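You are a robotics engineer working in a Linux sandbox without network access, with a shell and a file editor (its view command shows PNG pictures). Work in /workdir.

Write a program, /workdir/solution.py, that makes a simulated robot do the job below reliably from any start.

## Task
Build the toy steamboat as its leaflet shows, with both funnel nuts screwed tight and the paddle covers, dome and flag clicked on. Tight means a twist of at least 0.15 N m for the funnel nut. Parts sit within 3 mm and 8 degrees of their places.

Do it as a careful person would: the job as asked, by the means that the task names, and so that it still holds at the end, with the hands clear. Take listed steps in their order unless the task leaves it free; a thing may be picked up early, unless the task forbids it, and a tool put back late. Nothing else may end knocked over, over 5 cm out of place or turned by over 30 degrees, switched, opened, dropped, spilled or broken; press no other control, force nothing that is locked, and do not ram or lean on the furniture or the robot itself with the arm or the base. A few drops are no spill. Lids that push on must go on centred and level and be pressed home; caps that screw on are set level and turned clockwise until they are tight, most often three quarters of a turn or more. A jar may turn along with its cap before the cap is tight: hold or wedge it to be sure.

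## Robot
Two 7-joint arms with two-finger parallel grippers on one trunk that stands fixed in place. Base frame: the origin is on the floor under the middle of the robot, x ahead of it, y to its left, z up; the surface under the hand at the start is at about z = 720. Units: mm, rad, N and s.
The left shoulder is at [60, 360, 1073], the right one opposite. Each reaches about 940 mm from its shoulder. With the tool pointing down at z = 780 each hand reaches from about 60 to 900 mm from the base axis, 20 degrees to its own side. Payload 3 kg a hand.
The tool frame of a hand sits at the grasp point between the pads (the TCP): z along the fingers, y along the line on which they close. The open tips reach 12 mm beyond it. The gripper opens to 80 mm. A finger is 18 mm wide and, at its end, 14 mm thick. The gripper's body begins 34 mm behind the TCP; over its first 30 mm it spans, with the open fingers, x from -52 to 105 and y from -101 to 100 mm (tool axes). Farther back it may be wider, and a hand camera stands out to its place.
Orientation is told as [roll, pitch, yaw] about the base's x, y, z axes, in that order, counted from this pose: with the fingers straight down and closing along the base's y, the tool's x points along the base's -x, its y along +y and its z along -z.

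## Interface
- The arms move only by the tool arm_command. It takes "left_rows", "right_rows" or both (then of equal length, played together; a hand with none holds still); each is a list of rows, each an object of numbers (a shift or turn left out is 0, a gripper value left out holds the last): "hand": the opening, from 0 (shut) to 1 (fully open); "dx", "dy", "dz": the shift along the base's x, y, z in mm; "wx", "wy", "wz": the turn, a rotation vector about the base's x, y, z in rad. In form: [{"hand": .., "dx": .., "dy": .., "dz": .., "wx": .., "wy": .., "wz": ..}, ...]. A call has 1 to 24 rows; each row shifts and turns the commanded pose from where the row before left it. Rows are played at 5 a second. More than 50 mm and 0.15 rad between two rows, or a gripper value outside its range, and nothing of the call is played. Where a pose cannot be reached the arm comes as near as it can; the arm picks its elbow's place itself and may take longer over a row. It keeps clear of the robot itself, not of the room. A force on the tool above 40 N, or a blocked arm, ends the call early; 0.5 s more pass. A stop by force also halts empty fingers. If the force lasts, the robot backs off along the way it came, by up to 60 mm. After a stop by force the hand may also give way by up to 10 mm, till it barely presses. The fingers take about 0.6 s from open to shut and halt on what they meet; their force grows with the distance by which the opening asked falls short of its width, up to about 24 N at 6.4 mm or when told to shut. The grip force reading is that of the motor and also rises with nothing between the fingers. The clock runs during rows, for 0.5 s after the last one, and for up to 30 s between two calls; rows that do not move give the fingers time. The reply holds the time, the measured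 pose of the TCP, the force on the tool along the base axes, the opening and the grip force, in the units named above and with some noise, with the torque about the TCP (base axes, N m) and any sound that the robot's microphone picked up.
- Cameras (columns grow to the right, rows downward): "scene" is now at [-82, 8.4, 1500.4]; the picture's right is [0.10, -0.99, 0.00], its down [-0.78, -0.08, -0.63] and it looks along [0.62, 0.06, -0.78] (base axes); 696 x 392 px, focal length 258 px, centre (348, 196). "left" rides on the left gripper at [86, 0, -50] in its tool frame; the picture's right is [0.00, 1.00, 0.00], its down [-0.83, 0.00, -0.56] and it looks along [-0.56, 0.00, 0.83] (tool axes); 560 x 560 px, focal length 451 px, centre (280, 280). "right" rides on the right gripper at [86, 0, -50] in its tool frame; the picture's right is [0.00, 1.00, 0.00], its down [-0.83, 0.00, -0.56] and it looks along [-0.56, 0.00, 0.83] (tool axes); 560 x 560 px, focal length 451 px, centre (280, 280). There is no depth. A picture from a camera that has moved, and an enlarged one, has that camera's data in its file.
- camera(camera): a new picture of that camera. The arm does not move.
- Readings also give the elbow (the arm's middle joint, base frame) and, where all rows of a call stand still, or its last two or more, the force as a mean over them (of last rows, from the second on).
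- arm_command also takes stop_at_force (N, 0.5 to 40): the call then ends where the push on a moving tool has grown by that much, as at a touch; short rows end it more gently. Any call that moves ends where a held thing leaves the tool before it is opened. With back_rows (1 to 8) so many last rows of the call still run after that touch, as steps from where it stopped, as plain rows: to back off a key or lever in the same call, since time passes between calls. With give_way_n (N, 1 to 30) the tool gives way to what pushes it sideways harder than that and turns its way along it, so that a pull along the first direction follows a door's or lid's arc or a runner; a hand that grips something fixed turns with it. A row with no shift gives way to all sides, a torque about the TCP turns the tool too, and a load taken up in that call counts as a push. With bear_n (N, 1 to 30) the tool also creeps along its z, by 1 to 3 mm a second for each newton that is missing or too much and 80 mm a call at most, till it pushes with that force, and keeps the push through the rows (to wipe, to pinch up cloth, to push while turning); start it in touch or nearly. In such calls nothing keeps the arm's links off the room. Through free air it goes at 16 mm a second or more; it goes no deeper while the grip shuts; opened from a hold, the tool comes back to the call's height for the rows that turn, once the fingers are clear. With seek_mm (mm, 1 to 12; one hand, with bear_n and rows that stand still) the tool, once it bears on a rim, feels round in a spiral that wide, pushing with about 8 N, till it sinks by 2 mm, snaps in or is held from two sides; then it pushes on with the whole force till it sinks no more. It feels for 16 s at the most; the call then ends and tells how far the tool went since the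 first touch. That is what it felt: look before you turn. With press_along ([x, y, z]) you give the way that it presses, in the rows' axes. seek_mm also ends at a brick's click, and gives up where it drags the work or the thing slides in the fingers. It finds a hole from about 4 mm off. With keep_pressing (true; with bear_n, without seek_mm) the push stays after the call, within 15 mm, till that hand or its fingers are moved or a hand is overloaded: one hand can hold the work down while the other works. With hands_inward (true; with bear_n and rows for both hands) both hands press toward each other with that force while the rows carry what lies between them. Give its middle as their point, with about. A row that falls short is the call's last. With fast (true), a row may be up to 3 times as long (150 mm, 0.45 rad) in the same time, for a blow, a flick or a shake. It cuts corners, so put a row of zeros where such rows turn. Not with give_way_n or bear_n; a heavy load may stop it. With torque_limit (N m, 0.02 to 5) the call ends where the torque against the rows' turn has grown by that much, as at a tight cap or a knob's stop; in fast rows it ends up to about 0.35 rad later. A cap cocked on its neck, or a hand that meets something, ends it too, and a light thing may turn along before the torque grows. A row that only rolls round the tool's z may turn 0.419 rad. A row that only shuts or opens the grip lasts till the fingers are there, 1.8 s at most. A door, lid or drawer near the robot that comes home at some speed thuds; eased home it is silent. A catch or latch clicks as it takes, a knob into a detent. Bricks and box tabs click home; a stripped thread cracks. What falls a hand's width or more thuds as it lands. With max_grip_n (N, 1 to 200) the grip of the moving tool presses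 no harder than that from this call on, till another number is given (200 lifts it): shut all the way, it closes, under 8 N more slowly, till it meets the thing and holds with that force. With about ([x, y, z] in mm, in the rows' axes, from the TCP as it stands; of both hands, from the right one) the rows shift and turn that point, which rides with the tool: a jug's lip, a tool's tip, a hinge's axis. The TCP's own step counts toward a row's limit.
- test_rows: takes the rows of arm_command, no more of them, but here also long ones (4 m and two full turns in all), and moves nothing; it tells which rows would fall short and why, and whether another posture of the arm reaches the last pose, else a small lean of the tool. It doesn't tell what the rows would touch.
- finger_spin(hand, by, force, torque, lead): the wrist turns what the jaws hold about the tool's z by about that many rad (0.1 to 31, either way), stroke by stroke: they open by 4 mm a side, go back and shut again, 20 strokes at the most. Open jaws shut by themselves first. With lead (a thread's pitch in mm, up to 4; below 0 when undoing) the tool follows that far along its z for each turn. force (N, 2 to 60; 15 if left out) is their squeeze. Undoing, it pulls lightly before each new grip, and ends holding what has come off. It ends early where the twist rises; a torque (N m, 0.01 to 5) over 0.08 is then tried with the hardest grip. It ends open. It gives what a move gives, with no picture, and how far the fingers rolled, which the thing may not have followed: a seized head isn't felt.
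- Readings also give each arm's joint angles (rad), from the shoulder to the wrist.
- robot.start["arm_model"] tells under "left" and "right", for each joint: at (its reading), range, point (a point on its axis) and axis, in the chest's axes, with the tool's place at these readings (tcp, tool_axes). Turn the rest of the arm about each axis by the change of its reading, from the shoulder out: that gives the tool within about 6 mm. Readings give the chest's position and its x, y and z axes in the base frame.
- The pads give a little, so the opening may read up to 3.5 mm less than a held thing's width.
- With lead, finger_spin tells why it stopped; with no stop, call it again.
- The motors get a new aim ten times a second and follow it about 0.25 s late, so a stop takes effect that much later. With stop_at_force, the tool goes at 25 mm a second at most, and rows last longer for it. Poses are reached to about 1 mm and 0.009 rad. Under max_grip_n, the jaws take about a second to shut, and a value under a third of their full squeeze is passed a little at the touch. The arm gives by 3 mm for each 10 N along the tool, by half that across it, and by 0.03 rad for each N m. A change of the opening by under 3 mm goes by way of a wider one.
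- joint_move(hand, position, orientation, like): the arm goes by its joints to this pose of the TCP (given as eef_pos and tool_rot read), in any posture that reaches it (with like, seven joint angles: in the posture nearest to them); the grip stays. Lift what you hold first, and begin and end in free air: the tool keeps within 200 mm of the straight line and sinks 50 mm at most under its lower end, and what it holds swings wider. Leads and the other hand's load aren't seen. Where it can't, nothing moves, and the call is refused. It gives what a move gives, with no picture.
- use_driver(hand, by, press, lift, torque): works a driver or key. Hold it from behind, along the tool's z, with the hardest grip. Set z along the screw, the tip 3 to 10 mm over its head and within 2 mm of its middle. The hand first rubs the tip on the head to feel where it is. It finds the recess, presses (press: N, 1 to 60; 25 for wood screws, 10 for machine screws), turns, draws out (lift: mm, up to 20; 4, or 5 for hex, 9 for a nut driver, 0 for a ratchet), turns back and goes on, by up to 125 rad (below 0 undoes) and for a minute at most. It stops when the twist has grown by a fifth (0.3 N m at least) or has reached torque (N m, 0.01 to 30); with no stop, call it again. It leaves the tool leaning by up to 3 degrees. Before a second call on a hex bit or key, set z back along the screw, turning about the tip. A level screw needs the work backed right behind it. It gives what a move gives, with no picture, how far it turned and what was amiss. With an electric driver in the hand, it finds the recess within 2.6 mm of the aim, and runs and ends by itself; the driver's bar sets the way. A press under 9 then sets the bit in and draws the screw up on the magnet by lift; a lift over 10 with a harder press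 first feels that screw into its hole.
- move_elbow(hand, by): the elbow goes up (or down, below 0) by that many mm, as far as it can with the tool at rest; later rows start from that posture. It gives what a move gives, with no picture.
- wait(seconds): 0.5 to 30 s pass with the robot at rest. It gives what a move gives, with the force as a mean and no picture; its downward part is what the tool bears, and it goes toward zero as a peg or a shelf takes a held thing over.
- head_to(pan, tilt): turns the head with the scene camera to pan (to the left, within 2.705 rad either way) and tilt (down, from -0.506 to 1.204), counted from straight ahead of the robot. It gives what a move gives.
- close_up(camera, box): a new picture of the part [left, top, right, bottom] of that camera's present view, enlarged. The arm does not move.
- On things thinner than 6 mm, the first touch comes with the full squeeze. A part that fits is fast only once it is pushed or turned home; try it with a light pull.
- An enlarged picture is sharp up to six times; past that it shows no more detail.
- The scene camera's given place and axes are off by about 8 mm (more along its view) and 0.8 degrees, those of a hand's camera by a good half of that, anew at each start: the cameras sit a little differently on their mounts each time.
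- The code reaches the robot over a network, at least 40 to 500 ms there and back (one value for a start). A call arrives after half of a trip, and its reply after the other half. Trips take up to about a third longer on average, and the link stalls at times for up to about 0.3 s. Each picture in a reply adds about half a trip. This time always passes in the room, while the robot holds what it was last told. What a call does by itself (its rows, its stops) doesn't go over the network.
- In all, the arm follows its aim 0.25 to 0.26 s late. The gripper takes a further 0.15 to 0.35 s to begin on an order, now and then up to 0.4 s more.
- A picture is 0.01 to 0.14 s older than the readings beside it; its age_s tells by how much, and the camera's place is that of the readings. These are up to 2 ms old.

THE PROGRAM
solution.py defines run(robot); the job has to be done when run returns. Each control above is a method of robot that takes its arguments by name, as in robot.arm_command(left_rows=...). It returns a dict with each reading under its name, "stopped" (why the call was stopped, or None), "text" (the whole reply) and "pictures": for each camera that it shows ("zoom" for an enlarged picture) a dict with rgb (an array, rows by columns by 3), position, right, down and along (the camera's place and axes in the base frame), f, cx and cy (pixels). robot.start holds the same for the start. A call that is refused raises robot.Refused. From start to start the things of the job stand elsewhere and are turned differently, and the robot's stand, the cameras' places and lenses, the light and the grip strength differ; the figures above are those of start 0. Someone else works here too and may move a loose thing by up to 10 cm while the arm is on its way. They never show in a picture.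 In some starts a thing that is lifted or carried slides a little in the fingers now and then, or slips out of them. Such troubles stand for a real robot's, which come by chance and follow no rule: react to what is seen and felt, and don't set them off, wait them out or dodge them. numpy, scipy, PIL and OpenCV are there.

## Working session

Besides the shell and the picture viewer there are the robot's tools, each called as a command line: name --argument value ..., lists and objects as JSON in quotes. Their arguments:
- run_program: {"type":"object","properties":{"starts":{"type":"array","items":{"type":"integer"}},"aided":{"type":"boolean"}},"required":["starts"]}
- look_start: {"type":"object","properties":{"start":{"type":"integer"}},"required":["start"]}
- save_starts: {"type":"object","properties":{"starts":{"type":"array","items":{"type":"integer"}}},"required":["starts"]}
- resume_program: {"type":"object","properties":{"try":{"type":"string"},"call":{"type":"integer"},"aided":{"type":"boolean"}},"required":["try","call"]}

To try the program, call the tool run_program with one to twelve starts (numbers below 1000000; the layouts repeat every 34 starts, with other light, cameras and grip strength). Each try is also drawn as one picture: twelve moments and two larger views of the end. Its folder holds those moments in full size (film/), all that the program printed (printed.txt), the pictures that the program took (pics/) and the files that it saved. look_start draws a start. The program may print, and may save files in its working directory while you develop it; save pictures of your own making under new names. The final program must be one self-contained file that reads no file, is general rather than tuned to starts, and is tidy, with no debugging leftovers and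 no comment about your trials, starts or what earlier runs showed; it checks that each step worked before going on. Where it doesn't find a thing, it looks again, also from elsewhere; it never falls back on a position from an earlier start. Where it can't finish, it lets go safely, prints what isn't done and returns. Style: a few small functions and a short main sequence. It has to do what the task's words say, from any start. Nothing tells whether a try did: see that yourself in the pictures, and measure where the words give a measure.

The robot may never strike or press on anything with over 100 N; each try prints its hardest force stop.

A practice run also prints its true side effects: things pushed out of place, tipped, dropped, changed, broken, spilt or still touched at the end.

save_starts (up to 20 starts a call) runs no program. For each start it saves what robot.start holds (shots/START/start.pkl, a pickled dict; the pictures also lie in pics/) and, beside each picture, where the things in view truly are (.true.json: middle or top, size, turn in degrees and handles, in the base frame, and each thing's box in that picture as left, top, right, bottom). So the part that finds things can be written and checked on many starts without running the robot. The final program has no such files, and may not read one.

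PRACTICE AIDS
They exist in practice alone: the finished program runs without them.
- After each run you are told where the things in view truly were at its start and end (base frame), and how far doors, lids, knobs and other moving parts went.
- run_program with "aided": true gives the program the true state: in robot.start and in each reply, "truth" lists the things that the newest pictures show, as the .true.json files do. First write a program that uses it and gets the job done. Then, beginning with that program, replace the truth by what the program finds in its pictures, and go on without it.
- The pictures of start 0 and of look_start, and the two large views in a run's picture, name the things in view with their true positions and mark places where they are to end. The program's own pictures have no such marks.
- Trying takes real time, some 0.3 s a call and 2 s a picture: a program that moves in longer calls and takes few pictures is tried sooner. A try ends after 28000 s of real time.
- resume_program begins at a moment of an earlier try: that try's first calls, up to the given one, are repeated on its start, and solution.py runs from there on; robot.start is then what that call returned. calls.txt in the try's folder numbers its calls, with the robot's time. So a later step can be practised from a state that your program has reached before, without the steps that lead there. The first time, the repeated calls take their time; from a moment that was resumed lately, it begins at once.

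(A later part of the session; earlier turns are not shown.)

```bash
cd /workdir; ls; wc -l src/*.py; cat build.sh
```

```text
build.sh
dev
m.png
m2.png
mont.py
pics
runs
shots
solution.py
src
start0
tab.py
  199 src/a_geom.py
  176 src/b_kit.py
  391 src/c_see.py
  156 src/d_arm.py
  168 src/e_plan.py
  480 src/f_job.py
 1570 total
#!/bin/bash
# build.sh final | build.sh dev [to] | build.sh resume RUN_DIR SEAT [to]
cd /workdir; cat src/*.py > solution.py
[ "$1" = final ] && exit
if [ "$1" = resume ]; then
  printf '\n_STATE="%s"\n_FROM,_TO=%s,%s\n' "$(base64 -w0 runs/$2/state$(printf %02d $3).pkl)" $3 ${4:-99} >> solution.py; grep "^== seat $3 " runs/$2/log.txt
else printf '\n_STATE=None\n_FROM,_TO=0,%s\n' ${2:-99} >> solution.py; fi
cat dev/hook.py >> solution.py
```

```bash
cd /workdir; cat src/f_job.py
```

```text
# ---------------------------------------------------------------- the table

@dataclass(eq=False)
class Part:
    kind: Kind
    T: np.ndarray
    seat: Seat = None  # once it is seen to sit there
    fast: bool = False  # once it has clicked or come tight

    @property
    def middle(self):
        return apply(self.T, self.kind.shape.middle)


class Table:
    """What is known of the things on the table, and the looks that tell it."""

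    def __init__(self, robot):
        frame = shift(600, 0, 764) @ turn("z", -90)
        self.robot, self.head = robot, Camera(robot, "scene", frame)
        self.arms = [Arm(robot, side, frame) for side in ("right", "left")]
        self.hull, self.parts, self.leaflet = Part(HULL, np.eye(4)), [], None
        self.busy = None  # the arm that is over the table
        self.held = self.grasp = self.width = None  # its part, its pose in the part's frame, the width it pinches

    def loose(self):
        return [part for part in self.parts if not part.seat]

    def missing(self, kind):
        return sum(seat.kind is kind for seat in SEATS) - sum(part.kind is kind for part in self.parts)

    def at(self, seat):
        return self.hull.T @ seat.T

    def things(self, *but):
        parts = [(part.kind.shape, part.T) for part in (self.hull, *self.parts) if part not in but]
        return [(HOLDERS, np.eye(4))] + parts

    def cloud(self, *but):
        """Points on all that a hand must keep clear of; the leaflet gets a margin."""
        leaflet = apply(self.leaflet, LEAFLET.shape.cloud[::9] * [1.03, 1, 1] - [0, 7, 0])
        return np.concatenate([leaflet] + [apply(T, shape.cloud) for shape, T in self.things(*but)])

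    def way(self, arm, goal, opening=None):
        load = apply(inv(self.grasp), self.held.kind.shape.cloud[::3]) if self.held else np.zeros((0, 3))
        return route(arm, goal, max(arm.opening, opening or 0), self.cloud(self.held), load)

    def unwind(self, arm, goal):
        """Takes a hand up, and by the joints to a goal, for an arm winds itself up as it follows rows."""
        way = self.way(arm, arm.home)
        arm.command(arm.rows(way if arm.reaches(*way) else [raised(arm.T, 220)], 45, 0.14))
        arm.swing(goal)

    def use(self, arm):
        """Makes room for an arm, or with None for the head's view."""
        if self.busy not in (None, arm):
            self.unwind(self.busy, self.busy.parking)
        self.busy = arm

    def travel(self, arm, goal, opening=None):
        self.use(arm)
        if not arm.reaches(*(way := self.way(arm, goal, opening))):
            self.unwind(arm, arm.home)
            if not arm.manages(way := self.way(arm, goal, opening)):
                raise Trouble(f"the {arm.side} arm does not reach that far")
        arm.move(*way, opening=opening)

    def block(self, views, *but):
        """Tells the views which known things may hide others."""
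        known = [(PLATE, np.eye(4)), (LEAFLET.shape, self.leaflet)] + self.things(*but)
        for view in views:
            view.blockers = [blocker for blocker in view.blockers if blocker[0] is FINGER] + known
        return views

    def look(self, arm):
        view = arm.camera.look()
        view.blockers = arm.fingers(self.width if self.held else 0)
        return view

    def look_from(self, arm, poses, opening=None):
        return [self.travel(arm, T, opening) or self.look(arm) for T in poses]

    def glance(self, arm, point, distance, yaw, tilt):
        """A hand's view of a point from about this side, or from the nearest side that its arm reaches."""
        poses = [(viewpoint(point, distance, yaw + a, tilt + b), abs(a) / 10 + b / 5)
                 for a, b in product(range(-180, 180, 15), (0, 10, 20))]
        poses = [T for T, _ in sorted(poses, key=lambda option: arm.strain(option[0]) + option[1])]
        self.use(arm)
        return self.look_from(arm, [next(filter(arm.reaches, poses[:30]), poses[0])], opening=80)[0]

    def find_hull(self):
        for arm in self.arms:
            arm.move(arm.parking)
        self.robot.head_to(pan=0, tilt=0.8)
        head, wide = self.head, self.head.look()
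        head.tint = np.full(3, 150 / np.median(wide.rgb.max(2)))
        for x, y in ((0, 0), (-300, 0), (300, 0), (0, -150), (0, 200)):
            view = head.close_up(wide, list(product((x - 400, x + 400), (y - 220, y + 230), [-15])))
            spots = [pose(view.ground(pixel, 0)) for _, _, pixel in strongest(seeds(view, HULL))[:3]]
            found = [recognise(view, HULL, [T @ turn("z", a) @ shift(-40) for a in range(0, 360, 12)]) for T in spots]
            if found and strongest(found)[0][0] > 0.35:
                break
        else:
            raise Trouble("the hull is not in sight")
        head.frame = head.frame @ strongest(found)[0][1]
        head.calibrate([view], FIXTURES, (6, 4, 3, 2, 1.2, 1))
        head.balance([view])
        for arm in self.arms:
            arm.camera.frame = head.frame
        view = head.close_up(wide, list(product((-400, 450), (60, 330), (TABLE, 120))))
        stands = [shift(x, 150, TABLE) @ turn("z", a) for a in range(-28, 29, 4) for x in (-40, 80)]
        self.leaflet = recognise(view, LEAFLET, stands, (2, 2, 0.01, 0.01, 0.01, 1))[1]
        self.leaflet[1, 3] = max(self.leaflet[1, 3], 122)  # It stands clear of the board.

    def calibrate(self, arm):
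        """Shows the hull to a hand's camera from several sides."""
        camera, views, offsets = arm.camera, [], []
        for x, distance, yaw, tilt in ((40, 340, 5, 35), (20, 290, 80, 50), (40, 320, 165, 20), (20, 230, 90, 10)):
            views.append(self.glance(arm, (x, 0, 0), distance, 90 - arm.sign * yaw, tilt))
            offsets.append((arm.reading @ CAMERA_IN_HAND - views[-1].told)[:3, 3])
        camera.offset = np.mean(offsets, 0)
        self.block(views, self.hull)
        _, T = fit(views[:1], HULL.shape, np.eye(4), (20, 14, 10, 7, 5), (25, 25, 10, 0.01, 0.01, 0.03))
        camera.frame = camera.frame @ T
        arm.sight = camera.calibrate(views, HULL.shape, (8, 6, 4, 3, 1.5, 0.8, 0.5, 0.4))
        camera.balance(self.block(views))

    def collect(self, views):
        """Finds the loose parts anew in these views; those on the hull and those that they don't show are kept."""
        old = [part for part in self.loose() if floor_under(part.middle[None])[0] < 0]
        self.parts = [part for part in self.parts if part not in old]
        for kind in SEARCH_ORDER:
            if missing := self.missing(kind):
                self.parts += [Part(kind, T) for _, T in search(self.block(views), kind, missing)]
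        for part in old:
            if self.missing(part.kind) and all(norm(part.middle - other.middle) > 20 for other in self.loose()):
                self.parts.append(part)

    def survey(self):
        """Looks the table over with the head's camera."""
        self.use(None)
        wide = self.head.look()
        self.collect([self.head.close_up(wide, list(product((x, x + 380), (y, y + 290), (TABLE, -10))))
                      for x in (-470, -160, 150) for y in (-310, -70)])

    def sweep(self):
        """Looks the table over with the hands' cameras."""
        self.collect([self.glance(self.arms[x < 0], (x, y, BOARD), 340, 90, 15)
                      for x, y in product((350, 130, -90, -310), (-180, 70))])

    def boat_views(self, x):
        arm = max(self.arms, key=lambda arm: arm.sight)
        return [self.glance(arm, (x, 0, 30), 270, yaw, tilt) for yaw, tilt in ((45, 35), (135, 35), (90, 0))]

    def search_boat(self, seat):
        """Looks round a seat for a part that may have fallen on the boat."""
        if not self.missing(seat.kind):
            return self.survey()
        views = self.block(self.boat_views(seat.T[0, 3]))
        T = locate(views, seat.kind, self.at(seat))
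        if T is not None and max(score(view, seat.kind, T)[0] for view in views) > LIKELY:
            self.parts.append(Part(seat.kind, T))

    def refit(self, views, part):
        """Brings a loose part's pose up to date from near views; raises if the part is not there."""
        arm, found = self.busy, locate(self.block(views, part), part.kind, part.T)
        if found is None:  # It has been moved, or something is in the way of a view.
            views = views + self.look_from(arm, [lookout(arm, part.middle, arm.opening, self.cloud(), tilts=[8])])
            found = locate(self.block(views, part), part.kind, part.T)
        if found is None:
            self.parts.remove(part)
            raise Trouble(f"the {part.kind.name} is no longer where it was")
        sunk = -clearance(apply(found, part.kind.shape.corners))
        part.T = shift(z=sunk if 0 < sunk < 4 else 0) @ found

    def follow_hull(self, views):
        """Sees where the hull, which has some play in its cradle, has got to with all that sits on it."""
        freedom = (1, 1, 0.05, 1e-4, 1e-4, 0.006)
        self.hull.T = fit(self.block(views, self.hull), HULL.shape, self.hull.T, (2, 1.2, 0.8, 0.5), freedom)[1]
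        for part in self.parts:
            part.T = self.at(part.seat) if part.seat else part.T

    def inspect(self, views, part, seat):
        """Sees whether a part sits in its seat; raises, with its pose brought up to date, if not."""
        self.follow_hull(views)
        shape, end = part.kind.shape, self.at(seat)
        support, T = fit(self.block(views, part), shape, end, (1.5, 0.8, 0.5), (1, 1, 1, 0.02, 0.02, 0.05))
        better, U = strongest(pin_down(views, shape, start) for start in (T, part.T))[0]
        part.T, part.seat = U if better > max(support + 0.04, 0.35) else T, None
        if max(support, better) < 0.22:
            self.refit(views, part)
        if astray(part.kind, part.T, end) > (2 if seat.fastening else 1):
            raise Trouble(f"the {part.kind.name} does not sit right")
        part.T, part.seat = end, seat


# ---------------------------------------------------------------- the job

@dataclass
class Plan:
    """An arm takes a part that lies at `start` and sets it down in a seat or aside; take and put are its poses."""
    arm: Arm
    width: float
    start: np.ndarray
    take: np.ndarray
    put: np.ndarray
    seat: Seat


class Job(Table):
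    """The steps that are done on the table."""

    def open_seats(self):
        return [seat for seat in SEATS if all(part.seat is not seat for part in self.parts)]

    def tried(self, step, *arguments):
        """Does a step; if it meets trouble, tells that and returns None."""
        try:
            return step(*arguments)
        except (Trouble, self.robot.Refused) as trouble:
            print(trouble)

    def plan(self, part, seat, *gone):
        """The easiest way to take a part to its seat or, with no seat, to stand it on a free spot; or None."""
        kind, best, cheapest, cloud = part.kind, None, np.inf, self.cloud(part, *gone)
        here = near(cloud, part.T)
        there = near(cloud, seat.T) if seat else free_spots(self.arms, kind, self.cloud(*gone))
        flips = [part.T, part.T @ about(kind.shape.middle, turn("x", 180))][:1 + kind.flips]
        starts = [T for flip in flips for T in twins(kind, flip)]
        for (cost, grasp, width), arm in product(grasps(kind), self.arms):
            cost += 0.3 * (arm is not self.busy) + 12 * max(0, 0.55 - arm.sight)
            if cost > cheapest or seat and seat.fastening == "screw" and grasp[2, 2] < 0.999:
                continue
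            take, start, rise = best_hold(arm, grasp, width, starts, here, 4, cheapest - cost)
            if start is None:
                continue
            hand, limit = shift(z=rise) @ start @ grasp, cheapest - cost - take
            grasp = inv(start) @ hand
            if seat:
                put, end, rise = best_hold(arm, grasp, width, twins(kind, self.at(seat)), there, seat.slide, limit)
            else:
                (put, end), rise = best_rest(arm, kind, grasp, width, there, cloud, limit), 0
            if end is not None:
                cheapest, best = cost + take + put, Plan(arm, width, start, hand, shift(z=rise) @ end @ grasp, seat)
        return best

    def approach(self, part, seat):
        """Brings a hand over a part and sees it from there; returns the plan, or None if no grasp has room."""
        seen = []
        for _ in range(12):
            plan = seat and self.plan(part, seat) or self.plan(part, None)
            if not plan and seen:
                return None
            arm = plan.arm if plan else self.arms[int(part.middle[0] < 20)]
            opening = jaws(plan.take, plan.width, self.cloud(part)) if plan else 80
            hover = plan.take @ shift(z=50) if plan else lookout(arm, part.middle, opening, self.cloud())
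            if arm in seen and (apart(arm.T, hover) < 18 or seen.count(arm) > 1):
                self.travel(arm, hover, opening)
                return plan
            self.use(arm)
            if arm.wound and not seen:
                self.unwind(arm, arm.home)
            side = lookout(arm, part.middle, opening, self.cloud(), hover)
            stages = [[hover, plan.take], [raised(plan.take, 90), raised(plan.put, 130), plan.put]] if plan else []
            if arm.manages([side], *stages):
                self.refit(self.look_from(arm, [side, hover], opening), part)
                seen.append(arm)
        raise Trouble(f"no hand gets over the {part.kind.name}")

    def in_the_way(self, part):
        """The loose neighbour, if any, that leaves no room round a part."""
        others = sorted(self.loose(), key=lambda other: norm(other.middle - part.middle))[1:4]
        if self.plan(part, None, *others):
            return next((other for other in others if self.plan(part, None, other)), others[0])

    def drag(self, part):
        """Draws a part for which no grasp has room toward free space, under the fingertips."""
        cloud, points = self.cloud(part), apply(part.T, part.kind.shape.cloud)
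        top, way = points[points[:, 2] > points[:, 2].max() - 2].mean(0), pose(way_out(points, cloud))
        hands = [pose(top) @ turn("yz", (lean, a)) @ shift(z=12) for a in range(0, 360, 30) for lean in (0, 25)]
        arm, hand = min(product(self.arms, hands), key=lambda option: option[0].strain(option[1]) -
                        min(gap(option[1], 0, cloud), gap(way @ option[1], 0, cloud), 8))
        self.travel(arm, shift(z=35) @ hand, opening=0)
        if not arm.feel(shift(z=-8) @ hand, 3, mm=2.5):
            raise Trouble(f"the fingers did not meet the {part.kind.name}")
        arm.command([{}] * 7 + arm.rows([way @ arm.T], 3, 0.05), bear_n=4, press_along=[0, 0, -1])
        arm.ease()
        arm.move(shift(z=40) @ arm.T)
        part.T = way @ part.T

    def take(self, part, plan):
        arm, hand, opening = plan.arm, plan.take, plan.arm.opening
        if (arm.centre(hand @ shift(z=30)) or arm.centre(hand)) and apart(arm.T, hand) > 3:
            arm.refused.append(hand)
            raise Trouble(f"the hand met something on its way to the {part.kind.name}")
        # The jaws will centre the part and square it.
        self.grasp = inv(plan.start) @ hand @ nudge(step_of(inv(hand) @ arm.T) * [1, 0, 1, 0, 1, 0])
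        arm.grip(0)
        if not -5 < arm.opening - plan.width < 2.5 or arm.feel(shift(z=35) @ arm.T, 7, mm=5) and arm.opening > 3:
            if arm.opening < 1:
                self.parts.remove(part)
            arm.grip(opening)
            raise Trouble(f"the {part.kind.name} could not be picked up")
        self.held, self.width = part, plan.width
        self.check_jaws()

    def check_jaws(self):
        opening, part = self.busy.opening, self.held
        if opening < 1:
            self.held = None
            self.parts.remove(part)
            raise Trouble(f"the {part.kind.name} slipped out of the fingers")
        if opening < max(self.width - 9, 0.75 * self.width):
            top = apply(inv(self.grasp), part.kind.shape.corners)[:, 2].max()
            self.grasp, self.width = self.grasp @ shift(z=top + 10), opening
            raise Trouble(f"the {part.kind.name} hangs in the fingers by its end")

    def check_grasp(self):
        """Sees how the held part now sits between the fingers, and where the hull is under it."""
        self.check_jaws()
        arm, part = self.busy, self.held
        views = self.block([self.look(arm)], part)
        self.grasp = grasp_seen(views[0], part.kind, arm.T, self.grasp)
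        part.T = arm.T @ inv(self.grasp)
        self.follow_hull(views)

    def hover(self, seat):
        """Carries the held part to just over its seat; returns its pose in the seat and how high to let it go."""
        arm = self.busy
        for count in range(5):
            ends, cloud = twins(seat.kind, self.at(seat)), near(self.cloud(self.held), seat.T)
            _, end, rise = best_hold(arm, self.grasp, self.width, ends, cloud, seat.slide + 2)
            off_axis = self.grasp[2, 2] < 0.996 or norm(self.grasp[:2, 3]) > 2.5
            if end is None or off_axis and seat.fastening == "screw":
                raise Trouble(f"the {seat.kind.name} sits askew in the fingers")
            over = shift(z=max(seat.lead, rise) + 16) @ end @ self.grasp
            if count and apart(arm.T, over) < 7:
                return end, rise
            self.travel(arm, over)
            self.check_grasp()
        raise Trouble(f"the {seat.kind.name} keeps shifting in the fingers")

    def lower(self, seat, end, rise):
        """Feels the held part on to its mate and down; returns whether it went in."""
        arm, home = self.busy, end @ self.grasp
        enough = home[2, 3] + {"screw": 12.2, "click": 3.2, "": rise + 2.5}[seat.fastening]
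        arm.centre(shift(z=max(seat.lead + 3, rise)) @ home)
        for may_seek in (True, False):
            while (before := arm.T[2, 3]) > enough or before > home[2, 3] + rise + 1 and not seat.fastening:
                arm.feel(shift(z=rise or -3) @ home, 5, mm=2.5)
                self.check_jaws()
                if arm.T[2, 3] > before - 1:
                    break
            if arm.T[2, 3] < enough:
                return True
            if may_seek:
                arm.seek()
                home[:2, 3] = arm.T[:2, 3]
        return False

    def click(self):
        """Presses the held part home; returns whether it is fast."""
        arm = self.busy
        for force in (12, 22):
            arm.feel(shift(z=-16) @ arm.T, force, mm=1.5)
            if "snap" in arm.heard:
                return True
        return arm.feel(shift(z=8) @ arm.T, 4, mm=1.5)

    def screw(self, seat):
        """Turns the held nut down its stud; returns whether it came tight."""
        tight = any(self.busy.screw() for _ in range(6))
        self.grasp = inv(self.at(seat)) @ self.busy.T
        return tight

    def let_go(self):
        """Opens the jaws and draws the hand back gently."""
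        arm, part, self.held = self.busy, self.held, None
        part.T = arm.T @ inv(self.grasp)
        arm.grip(jaws(arm.T, self.width, self.cloud(part)))
        arm.feel(arm.T @ shift(z=20), 6, mm=3)
        arm.move(arm.T @ shift(z=30))

    def mount(self, seat):
        """Puts the held part in its seat, fastens it and sees that it sits right."""
        arm, part = self.busy, self.held
        for _ in range(3):
            arm.heard = ""
            end, rise = self.hover(seat)
            if self.lower(seat, end, rise) and (seat.fastening != "click" or self.click()):
                break
            arm.feel(shift(z=end[2, 3] + seat.lead + 10 - (arm.T @ inv(self.grasp))[2, 3]) @ arm.T, 12)
        else:
            raise Trouble(f"the {part.kind.name} does not go home")
        part.fast = self.screw(seat) if seat.fastening == "screw" else bool(seat.fastening)
        self.let_go()
        views = [self.look(arm)] + self.look_from(arm, [lookout(arm, part.middle, arm.opening, self.cloud(), arm.T)])
        if seat.fastening and not part.fast:
            self.refit(views, part)
            raise Trouble(f"the {part.kind.name} does not come tight")
        self.inspect(views, part, seat)

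    def set_aside(self):
        """Stands the held part on a free spot or, failing that, lowers it where it is."""
        self.check_jaws()
        arm, kind = self.busy, self.held.kind
        spots = free_spots(self.arms, kind, self.cloud())
        _, end = best_rest(arm, kind, self.grasp, self.width, spots, self.cloud(self.held))
        if end is not None:
            self.tried(self.travel, arm, shift(z=25) @ end @ self.grasp)
        self.check_jaws()
        arm.feel(shift(z=TABLE - arm.T[2, 3]) @ arm.T, 4, mm=2.5)
        self.let_go()

    def recover(self):
        """Gets the busy hand empty and clear of things after a trouble."""
        if self.busy:
            self.busy.ease()
            self.busy.feel(raised(self.busy.T, min(self.busy.T[2, 3] + 40, 120)), 10, mm=5)
        for _ in range(4):
            if self.held:
                self.tried(self.set_aside)

    def advance(self, seat):
        """Mounts a part in the seat, or else stands it or what is in its way elsewhere; raises at a trouble."""
        if self.missing(seat.kind):
            raise Trouble(f"a {seat.kind.name} is not in sight")
        parts = [part for part in self.loose() if part.kind is seat.kind]
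        part = min(parts, key=lambda part: norm(part.middle - seat.T[:3, 3]))
        plan, other = self.approach(part, seat), None
        if astray(part.kind, part.T, self.at(seat)) < 1 and (part.fast or not seat.fastening):
            part.T, part.seat = self.at(seat), seat
            return True
        if not plan and (other := self.in_the_way(part)):
            plan = self.approach(other, None)
        if not plan:
            self.drag(part)
        else:
            self.take(other or part, plan)
            self.mount(seat) if plan.seat else self.set_aside()
        return True

    def place(self, seat):
        """Gets a part into a seat, looking the table over after each trouble; returns whether it sits there."""
        looks = cycle([self.survey, lambda: self.search_boat(seat), self.sweep])
        for arm in self.arms:
            arm.refused = []
        for _ in range(14):
            if not self.tried(self.advance, seat):
                self.tried(self.recover)
                self.tried(next(looks))
            if seat not in self.open_seats():
                return True
        return False

    def review(self):
        """Looks once more at the parts that nothing holds down; returns whether they all still sit."""
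        views = self.boat_views(50)
        for part in [part for part in self.parts if part.kind in (DUCK, DOME, FLAG, BUOYS[-1])]:
            self.tried(self.inspect, views, part, part.seat)
        return not self.open_seats()

    def build(self):
        self.find_hull()
        self.survey()
        for arm in self.arms:
            self.calibrate(arm)
        for _ in range(2):
            if not all(map(self.place, self.open_seats())) or self.review():
                break


def run(robot):
    job = Job(robot)
    job.tried(job.build)
    if job.held:
        job.tried(job.recover)
    job.tried(job.use, None)
    left = [seat.kind.name for seat in job.open_seats()]
    print("Not done: " + ", ".join(left) if left else "The steamboat is built.")
```

```bash
cd /workdir; cat src/c_see.py
```

```text
# ---------------------------------------------------------------- seeing

SURE, LIKELY = 0.52, 0.25  # scores of a sighting
FREE, LEVEL = (1, 1, 1, 1, 1, 1), (1, 1, 1, 0.05, 0.05, 1)  # the freedoms to shift and to turn in a fit


class Camera:
    """One camera, with the corrections that make its pictures agree with the hull."""

    def __init__(self, robot, name, frame):
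        self.robot, self.name = robot, name
        self.frame, self.mount, self.lens, self.tint = frame, np.eye(4), 1.0, np.ones(3)
        self.offset = np.zeros(3)  # from the place that a picture tells to the one that the arm's reading gives

    def look(self):
        return View(self, self.robot.camera(camera=self.name)["pictures"][self.name])

    def close_up(self, view, points):
        """An enlarged picture of the part of the view that holds these points."""
        pixels = np.clip(view.pixel(points), 0, view.size)
        corners = [float(u) for u in (*pixels.min(0), *pixels.max(0))]
        return View(self, self.robot.close_up(camera=self.name, box=corners)["pictures"]["zoom"])

    def calibrate(self, views, shape, reaches):
        """Fits the hull's place, the camera's mount and its lens; returns the share of edges that agree."""
        sigma = np.r_[[50] * 3, [0.2] * 3, [6] * 3, [0.012] * 3, 0.004]
        for reach in reaches:
            rows = []
            for view in views:
                points, pixels, across = view.outline(shape, np.eye(4), 700)
                own, push, seen = view.jacobian(np.eye(4), points, across)
                J = np.c_[own, -push, -np.cross(seen, push), ((pixels - view.centre) * across).sum(1)]
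                rows.append(view.evidence(J, points, pixels, across, reach))
            step, support = align(rows, reach, np.r_[np.zeros(6), step_of(self.mount), self.lens - 1], sigma)
            self.frame, self.mount = self.frame @ nudge(step[:6]), self.mount @ nudge(step[6:12])
            self.lens *= 1 + step[12]
        return support

    def balance(self, views):
        """Sets the white balance and the gain by the grey board."""
        grid = np.array(list(product(range(-230, 310, 15), range(-230, 80, 15), [BOARD])))
        grid = grid[floor_under(grid) == BOARD]
        colour = np.median(np.concatenate([sample(v.rgb, v.pixel(grid[v.sees(grid)])) for v in views]), 0)
        self.tint = 135 / colour


def strongest(finds):
    """Tuples that begin with a score, the best first."""
    return sorted(finds, key=lambda find: -find[0])


def sample(image, pixels):
    """The image's values at these pixels, and zero outside of it."""
    values = cv2.remap(image, pixels.reshape(-1, pixels.shape[-2], 2).astype(np.float32), None, cv2.INTER_LINEAR)
    return values.reshape(pixels.shape[:-1] + image.shape[2:])


class View:
    """A picture; blockers are the shapes, with their poses, that may hide things in it."""

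    def __init__(self, camera, picture):
        axes = np.array([picture["right"], picture["down"], picture["along"]]).T
        self.camera, self.told = camera, pose(picture["position"], Rotation.from_matrix(axes).as_matrix())
        self.told_f, self.centre = picture["f"], np.array([picture["cx"], picture["cy"]]) - 0.5
        self.rgb, self.size = picture["rgb"], np.array(picture["rgb"].shape[1::-1])
        self.blockers, self.maps = [], {}

    @property
    def T(self):
        return inv(self.camera.frame) @ pose(self.camera.offset) @ self.told @ self.camera.mount

    @property
    def f(self):
        return self.told_f * self.camera.lens

    def eye(self, T=np.eye(4)):
        return (inv(T) @ self.T)[:3, 3]

    def pixel(self, points):
        q = apply(inv(self.T), points)
        return q[..., :2] / np.maximum(q[..., 2:], 1) * self.f + self.centre

    def ground(self, pixels, z):
        """Where the rays of these pixels meet the level z."""
        rays = np.insert((np.asarray(pixels) - self.centre) / self.f, 2, 1, axis=-1) @ self.T[:3, :3].T
        return self.eye() + rays * (z - self.eye()[2]) / np.minimum(rays[..., 2:], -1e-3)

    def scale(self, points):
        """Pixels to the mm."""
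        return self.f / np.maximum(apply(inv(self.T), points)[..., 2], 10)

    def margin(self, point):
        pixel = self.pixel(point)
        return np.minimum(pixel, self.size - pixel).min()

    def sees(self, points):
        pixels = self.pixel(points)
        seen = ((pixels > 2) & (pixels < self.size - 3)).all(1)
        for shape, T in self.blockers:
            rays, middle = unit(points - self.eye()), apply(T, shape.middle) - self.eye()
            near = seen & (norm(np.cross(rays, middle), axis=1) < shape.radius)
            if near.any():
                seen[near] = ~shape.hides(self.eye(T), apply(inv(T), points[near]))
        return seen

    def outline(self, shape, T, count):
        """The shape's edge points that this view shows, their pixels and the directions across them."""
        points, ways = shape.outline(self.eye(T), count)
        seen = self.sees(apply(T, points))
        points, ways = points[seen], ways[seen]
        pixels = self.pixel(apply(T, points))
        return points, pixels, unit(self.pixel(apply(T, points + 0.1 * ways)) - pixels)[:, ::-1] * [1, -1]

    def jacobian(self, T, points, across):
        """Pixel shifts across the edges for small moves of a thing in its own frame, and along the camera's axes."""
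        M = inv(self.T) @ T
        seen = apply(M, points)
        push = np.c_[across, -(across * seen[:, :2]).sum(1) / seen[:, 2]] * self.f / seen[:, 2:]
        own = push @ M[:3, :3]
        return np.c_[own, np.cross(points, own)], push, seen

    @cached_property
    def slopes(self):
        image = cv2.GaussianBlur(np.sqrt(self.rgb.astype(np.float32) * 255), (0, 0), 1.2)
        return [cv2.Sobel(image, -1, 1 - k, k, scale=0.15) for k in (0, 1)]

    @cached_property
    def colours(self):
        image = cv2.GaussianBlur(self.rgb, (0, 0), 0.8) * (self.camera.tint / 255).astype(np.float32)
        return cv2.split(cv2.cvtColor(image, cv2.COLOR_RGB2HSV))

    def likeness(self, paint):
        """How like the paint each pixel is, from 0 to 1."""
        if paint not in self.maps:
            (h, s, v), (hue, spread, s0, s1, v0, v1) = self.colours, PAINTS[paint]
            misses = [(abs((h - hue + 180) % 360 - 180) - spread) / 4, (s0 - s) / 0.08, (s - s1) / 0.08,
                      (v0 - v) / 0.08, (v - v1) / 0.08]
            self.maps[paint] = np.clip(1 - np.max(misses, 0), 0, 1)
        return self.maps[paint]

    def unexplained(self, beds):
        """A mask of the pixels that show no blocker, but for faces with the paints that a part may lie on."""
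        mask = np.ones(self.size[::-1], np.uint8)
        for shape, T in self.blockers:
            faces = apply(T, shape.faces)
            pixels = np.round(self.pixel(faces)).astype(np.int32)
            for i in np.argsort(faces[:, :, 2].min(1)):
                cv2.fillConvexPoly(mask, pixels[i], int(shape.paints[i] in beds))
        return cv2.erode(mask, np.ones((7, 7)))

    def contrast(self, pixels, across):
        """How strong the picture's edges are across these directions, and how clean (0 to 1)."""
        gx, gy = (sample(slope, pixels) for slope in self.slopes)
        nx, ny = across[..., :1].astype(np.float32), across[..., 1:].astype(np.float32)
        power = norm(gx * nx + gy * ny, axis=-1)
        clean = np.maximum(power - 1.5 * norm(gx * ny - gy * nx, axis=-1), 0) ** 2
        return power, clean / (clean + 4)

    def evidence(self, J, points, pixels, across, reach):
        """For each edge point, in mm: its row of J, the offsets of the best picture edges, their strengths, a pixel."""
        size = 1 / self.scale(points)[:, None]
        if not len(points):
            return J, np.zeros((0, 4)), np.zeros((0, 4)), size
        steps = np.arange(-(span := int(max(2.5 * reach / np.median(size), 2)) + 2), span + 1)
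        power, clean = self.contrast(pixels[:, None] + steps[:, None] * across[:, None], across[:, None])
        a, b, c = power[:, :-2], power[:, 1:-1], power[:, 2:]
        strength = clean[:, 1:-1] * ((b > a) & (b >= c))
        offset = steps[1:-1] + np.clip((c - a) / (2 * (2 * b - a - c) + 1e-6), -1, 1)
        best = np.argsort(-strength, 1)[:, :4]
        return J * size, np.take_along_axis(offset, best, 1) * size, np.take_along_axis(strength, best, 1), size


def align(rows, reach, drift, sigma):
    """The step that lays edge points on the picture edges near them, and the share of them that then agree.

    The parameters are held to where they began (drift is how far they have come) by their standard deviations.
    """
    J, offset, strength, size = (np.concatenate(column) for column in zip(*rows))
    step = np.zeros(len(drift))
    if len(J) < 10:
        return step, 0.0
    hold = (np.median(size) / sigma) ** 2 * len(J) / 50
    for width in np.geomspace(reach, reach / 2.5, 6):
        gap = offset - (J @ step)[:, None]
        near = strength * np.exp(-0.5 * (gap / np.maximum(width, 0.7 * size)) ** 2)
        total = near.sum(1) + 1e-9
        weight, gap = total / (total + 0.25), (near * gap).sum(1) / total
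        step += np.linalg.solve((J.T * weight) @ J + np.diag(hold), J.T @ (weight * gap) - hold * (drift + step))
    return step, weight.mean()


def fit(views, shape, T, reaches, sigma, pivot=None):
    """Moves a shape from pose T on to the pictures' edges; returns the share of edges that agree, and its pose.

    Sigma tells how freely it shifts along and turns about the axes of a pivot. By default these are the hull's
    axes at the shape's middle.
    """
    start, pivot = T, pose(shape.middle, T[:3, :3].T) if pivot is None else pivot
    for reach in reaches:
        rows = []
        for view in views:
            points, pixels, across = view.outline(shape, T, 200)
            J = view.jacobian(T @ pivot, apply(inv(pivot), points), across)[0]
            rows.append(view.evidence(J, apply(T, points), pixels, across, reach))
        step, support = align(rows, reach, step_of(inv(start @ pivot) @ T @ pivot), np.array(sigma))
        T = T @ pivot @ nudge(step) @ inv(pivot)
    return support, T


def pin_down(views, shape, T):
    """Fits a shape to near views from two sides. What is nearly level is taken for level, if that fits as well."""
    support, T = fit(views, shape, T, (4, 2.5, 1.5, 0.8, 0.5), (4, 4, 4, 0.15, 0.15, 0.15))
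    lean = lean_of(T)
    spare = (norm(lean) + np.pi / 4) % (np.pi / 2) - np.pi / 4
    if abs(spare) < 0.2:
        level = about(apply(T, shape.middle), nudge(np.r_[0, 0, 0, -spare * unit(lean)])) @ T
        flat, level = fit(views, shape, level, (1.5, 0.8, 0.5), (3, 3, 3, 1e-4, 1e-4, 0.15))
        if flat > support - (0.03 if abs(spare) > 0.08 else 0.07):
            return flat, level
    return support, T


def score(view, kind, T, shifts=np.zeros((1, 2))):
    """How well the picture shows the thing at pose T, for each of some shifts in pixels."""
    shape, eye = kind.shape, view.eye(T)
    points, faces = shape.probes
    normals, paints = shape.normals[faces], shape.paints[faces]
    # White and steel walls take the colour of their surroundings.
    telling = ~np.isin(paints, ("white", "steel")) | (normals @ T[2, :3] > 0.6)
    seen = telling & ((unit(eye - points) * normals).sum(1) > 0.2)
    seen[seen] = ~shape.hides(eye, points[seen])
    whole = seen.sum()
    seen[seen] = view.sees(apply(T, points[seen]))
    _, rim, across = view.outline(shape, T, 70)
    if len(rim) < 10 or seen.sum() < max(3, 0.3 * whole):
        return np.zeros(len(shifts))
    inside = view.pixel(apply(T, points)) + shifts[:, None]
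    colour = sum(sample(view.likeness(paint), inside[:, seen & (paints == paint)]).sum(1)
                 for paint in set(paints[seen])) / seen.sum()
    corners, ways = view.pixel(apply(T, shape.corners)), np.c_[np.cos(np.arange(19) / 3), np.sin(np.arange(19) / 3)]
    halo = corners[(corners @ ways.T).argmax(0)] + ways * 3 * view.scale(T[:3, 3])
    edges = view.contrast(rim + shifts[:, None], across)[1].mean(1)
    spill = 1 - edges if kind.paint == "steel" else sample(view.likeness(kind.paint), halo + shifts[:, None]).mean(1)
    return colour * (1 - spill) * (0.3 + edges) / 1.3 * (seen.sum() / whole) ** 0.25


def seeds(view, kind, beds=("grey", "deck")):
    """Unexplained patches of the kind's paint and size, as (strength, view, pixel)."""
    patch = view.likeness(kind.paint) * (kind is not BALLAST)
    if kind in (BALLAST, COVER):  # These may look grey, like the board, and show only by standing out.
        odd = cv2.absdiff(view.rgb, cv2.medianBlur(view.rgb, 75)) * view.camera.tint
        patch = np.maximum(patch, view.likeness("steel") * np.clip(odd.max(2) / 20 - 0.6, 0, 1))
    patch = patch * view.unexplained(beds)
    size = 0.17 * np.sqrt(kind.shape.areas.sum()) * view.scale(view.ground(view.size / 2, BOARD))
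    k = min(1, 3 / size)
    small = cv2.resize(patch, None, fx=k, fy=k, interpolation=cv2.INTER_AREA)
    blob = cv2.GaussianBlur(small, (0, 0), size * k) - cv2.GaussianBlur(small, (0, 0), 2 * size * k)
    rows, columns = np.nonzero((blob == cv2.dilate(blob, np.ones((7, 7)))) & (blob > 0.02))
    pixels = (np.c_[columns, rows] + 0.5) / k - 0.5
    on_table = (abs(view.ground(pixels, BOARD)[:, :2] - [30, 20]) < [540, 315]).all(1)
    margin = np.minimum(np.minimum(pixels, view.size - pixels).min(1) / (4 * size), 1)
    return [(s, view, p) for s, p in zip((blob[rows, columns] * margin)[on_table], pixels[on_table])]


def attitudes(kind):
    """The ways that a loose part may lie, in groups with their likelihood: level, leaning, on its side, upside down."""
    spins = range(0, 360 // kind.spins, 30) if kind.spins else [0]
    rolls = range(0, 360 // kind.spins, 45) if kind.spins else [0]
    sides = [turn("zx", (roll, 90)) for roll in rolls]
    sides = [side for side in sides if np.ptp(apply(side, kind.shape.corners)[:, 2]) < 54]
    groups = [(1, [turn("z", spin) for spin in spins]),
              (0.93, [turn("zxz", (roll, 25, way)) for roll in rolls for way in range(0, 360, 90)]),
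              (0.93, [turn("z", way) @ side for side in sides for way in range(0, 360 >> kind.flips, 30)]),
              (0.75, [turn("xz", (180, spin)) for spin in spins if not kind.flips])]
    return [group for group in groups if group[1]]


def rest(view, shape, attitude, pixel, z=None):
    """The pose of a shape that has its middle at the pixel, and stands on the floor or has it at the height z."""
    R = attitude[:3, :3]
    corners = (shape.corners - shape.middle) @ R.T
    foot = corners[corners[:, 2] < corners[:, 2].min() + 3].mean(0)
    for level in sorted({TABLE, *(floor[4] for floor in FLOORS)}, reverse=True):
        middle = view.ground(pixel, level - corners[:, 2].min() if z is None else z)
        if floor_under((middle + foot)[None])[0] >= level:
            return pose(middle - R @ shape.middle, R)


def recognise(view, kind, poses, loose=FREE):
    """Slides the poses over the picture and fits the best of them; returns the best score and pose."""
    shape, found, bare = kind.shape, [], copy(view)
    bare.blockers = []
    for T in poses:
        middle = apply(T, shape.middle)
        shifts = np.array(list(product(np.linspace(-0.6, 0.6, 11), repeat=2))) * shape.radius * view.scale(middle)
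        scores = score(bare, kind, T, shifts)
        place = view.ground(view.pixel(middle) + shifts[scores.argmax()], middle[2])
        found.append((scores.max(), pose(place - middle) @ T))
    found = strongest(found)
    reaches, fitted = np.geomspace(shape.radius / 7, 0.6, 5), [(0, poses[0])]
    for first, T in found[:4]:
        if first > max(0.1, 0.7 * found[0][0]):
            support, T = fit([view], shape, T, reaches, np.repeat([min(shape.radius / 4, 30), 0.25], 3) * loose)
            fitted.append((score(view, kind, T)[0] * np.sqrt(support), T))
    return strongest(fitted)[0]


def identify(view, kind, pixel, z=None):
    """The score and the pose of the part that best explains the picture round a pixel."""
    shape, found = kind.shape, []
    for weight, group in attitudes(kind):
        best, T = recognise(view, kind, [rest(view, shape, A, pixel, z) for A in group], FREE if found else LEVEL)
        found.append((weight * best, best, T))
        if found[0][0] > SURE + 0.15:
            break
    _, best, T = strongest(found)[0]
    # The floor tells the distance better than the size does.
    return best, rest(view, shape, T, view.pixel(apply(T, shape.middle)), z)


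def search(views, kind, count):
    """The likeliest places of so many parts of this kind in the views, as (score, pose)."""
    shape, tried, found = kind.shape, [], []
    for home in kind.homes:
        view = max(views, key=lambda v: v.margin(apply(home, shape.middle)))
        _, T = fit([view], shape, home, (3, 2, 1.2), (1, 1, 0.5, 0.03, 0.03, 0.03))
        found.append((score(view, kind, T)[0] * 1.3, T))
    patches = strongest(seed for view in views for seed in seeds(view, kind))
    for strength, view, pixel in patches:
        place = view.ground(pixel, BOARD + 10)
        sure = [apply(T, shape.middle) for s, T in found if s > SURE]
        if len(sure) >= count or len(tried) == 18 or strength < patches[0][0] / 8:
            break
        if all(norm(place - p) > 12 for p in tried) and all(norm(place - p) > shape.radius for p in sure):
            tried.append(place)
            found.append(identify(view, kind, pixel))
    kept = []
    for s, T in strongest(found):
        if s > LIKELY and all(norm(apply(T - U, shape.middle)) > 0.7 * shape.radius for _, U in kept):
            kept.append((s, T))
    return kept[:count]


def perches(kind, a, b):
    """Poses of a part that may lie on others, from patches of its paint that two views show at one spot."""
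    beds, levels, pairs = {"grey", *PAINTS} - {kind.paint, "paper"}, np.arange(TABLE, 110, 2), []
    for (s, _, p), (t, _, q) in product(*(strongest(seeds(view, kind, beds))[:8] for view in (a, b))):
        gaps = norm(a.ground(p, levels[:, None]) - b.ground(q, levels[:, None]), axis=1)
        if gaps.min() < kind.shape.radius / 2:
            pairs.append((min(s, t), q, levels[gaps.argmin()]))
    for _, pixel, z in strongest(pairs)[:4]:
        _, T = identify(b, kind, pixel, z)
        ray = unit(b.eye() - apply(T, kind.shape.middle))
        yield max((pose(mm * ray) @ T for mm in range(-20, 21, 2)), key=lambda U: score(a, kind, U)[0])


def locate(views, kind, T):
    """The pose of a part that the last view and another show, at about T or elsewhere; None if they don't."""
    def guesses():
        yield [T, recognise(views[-1], kind, [T], LEVEL)[1]]
        yield [U for view in views for _, U in search([view], kind, 1)]
        yield [U for view in views[:-1] for U in perches(kind, view, views[-1])]

    found = []
    for poses in guesses():
        for _, U in (pin_down(views, kind.shape, guess) for guess in poses):
            *others, last = (fit([view], kind.shape, U, [0.5], [0.1] * 3 + [0.001] * 3)[0] for view in views)
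            support, looks = (max(others) + last) / 2, max(score(view, kind, U)[0] for view in views)
            found.append(((support + min(looks, 0.6) / 2) * (min(max(others), last) > 0.15), support, U))
        best, support, U = strongest(found)[0]
        if best > 0.72:
            break
    return U if best > 0.5 or best and support > 0.33 else None  # A glaring picture shows edges, but no colours.


def grasp_seen(view, kind, hand, grasp):
    """The hand's pose in the frame of the part that it holds, which may have slid since it was `grasp`."""
    def fitted(slip, freedom=(2, 0.3, 2, 0.01, 0.03)):
        sigma = *freedom, 0.05 if kind.spins == 1 else 0.01
        return fit([view], kind.shape, hand @ slip @ inv(grasp), (2, 1.2, 0.8, 0.5, 0.3), sigma, grasp)

    support, T = fitted(np.eye(4))
    slips = [shift(z=-mm) @ turn("y", a) for mm, a in product((0, 4, 8, 12, 16), (0, 10, -10))][1:]
    best, U = strongest(map(fitted, slips))[0]
    T = U if best > support + 0.05 else T
    if apart(hand, T @ grasp) < 4:  # Unless it slid, the pick tells its distance better than its size does.
        _, T = fitted(np.eye(4), (0.25, 0.3, 0.7, 0.005, 0.007))
    unseen = 0 if kind.spins else step_of(grasp @ inv(hand) @ T)[5]  # A round part may as well not have turned.
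    return turn("z", np.degrees(unseen)) @ inv(T) @ hand
```

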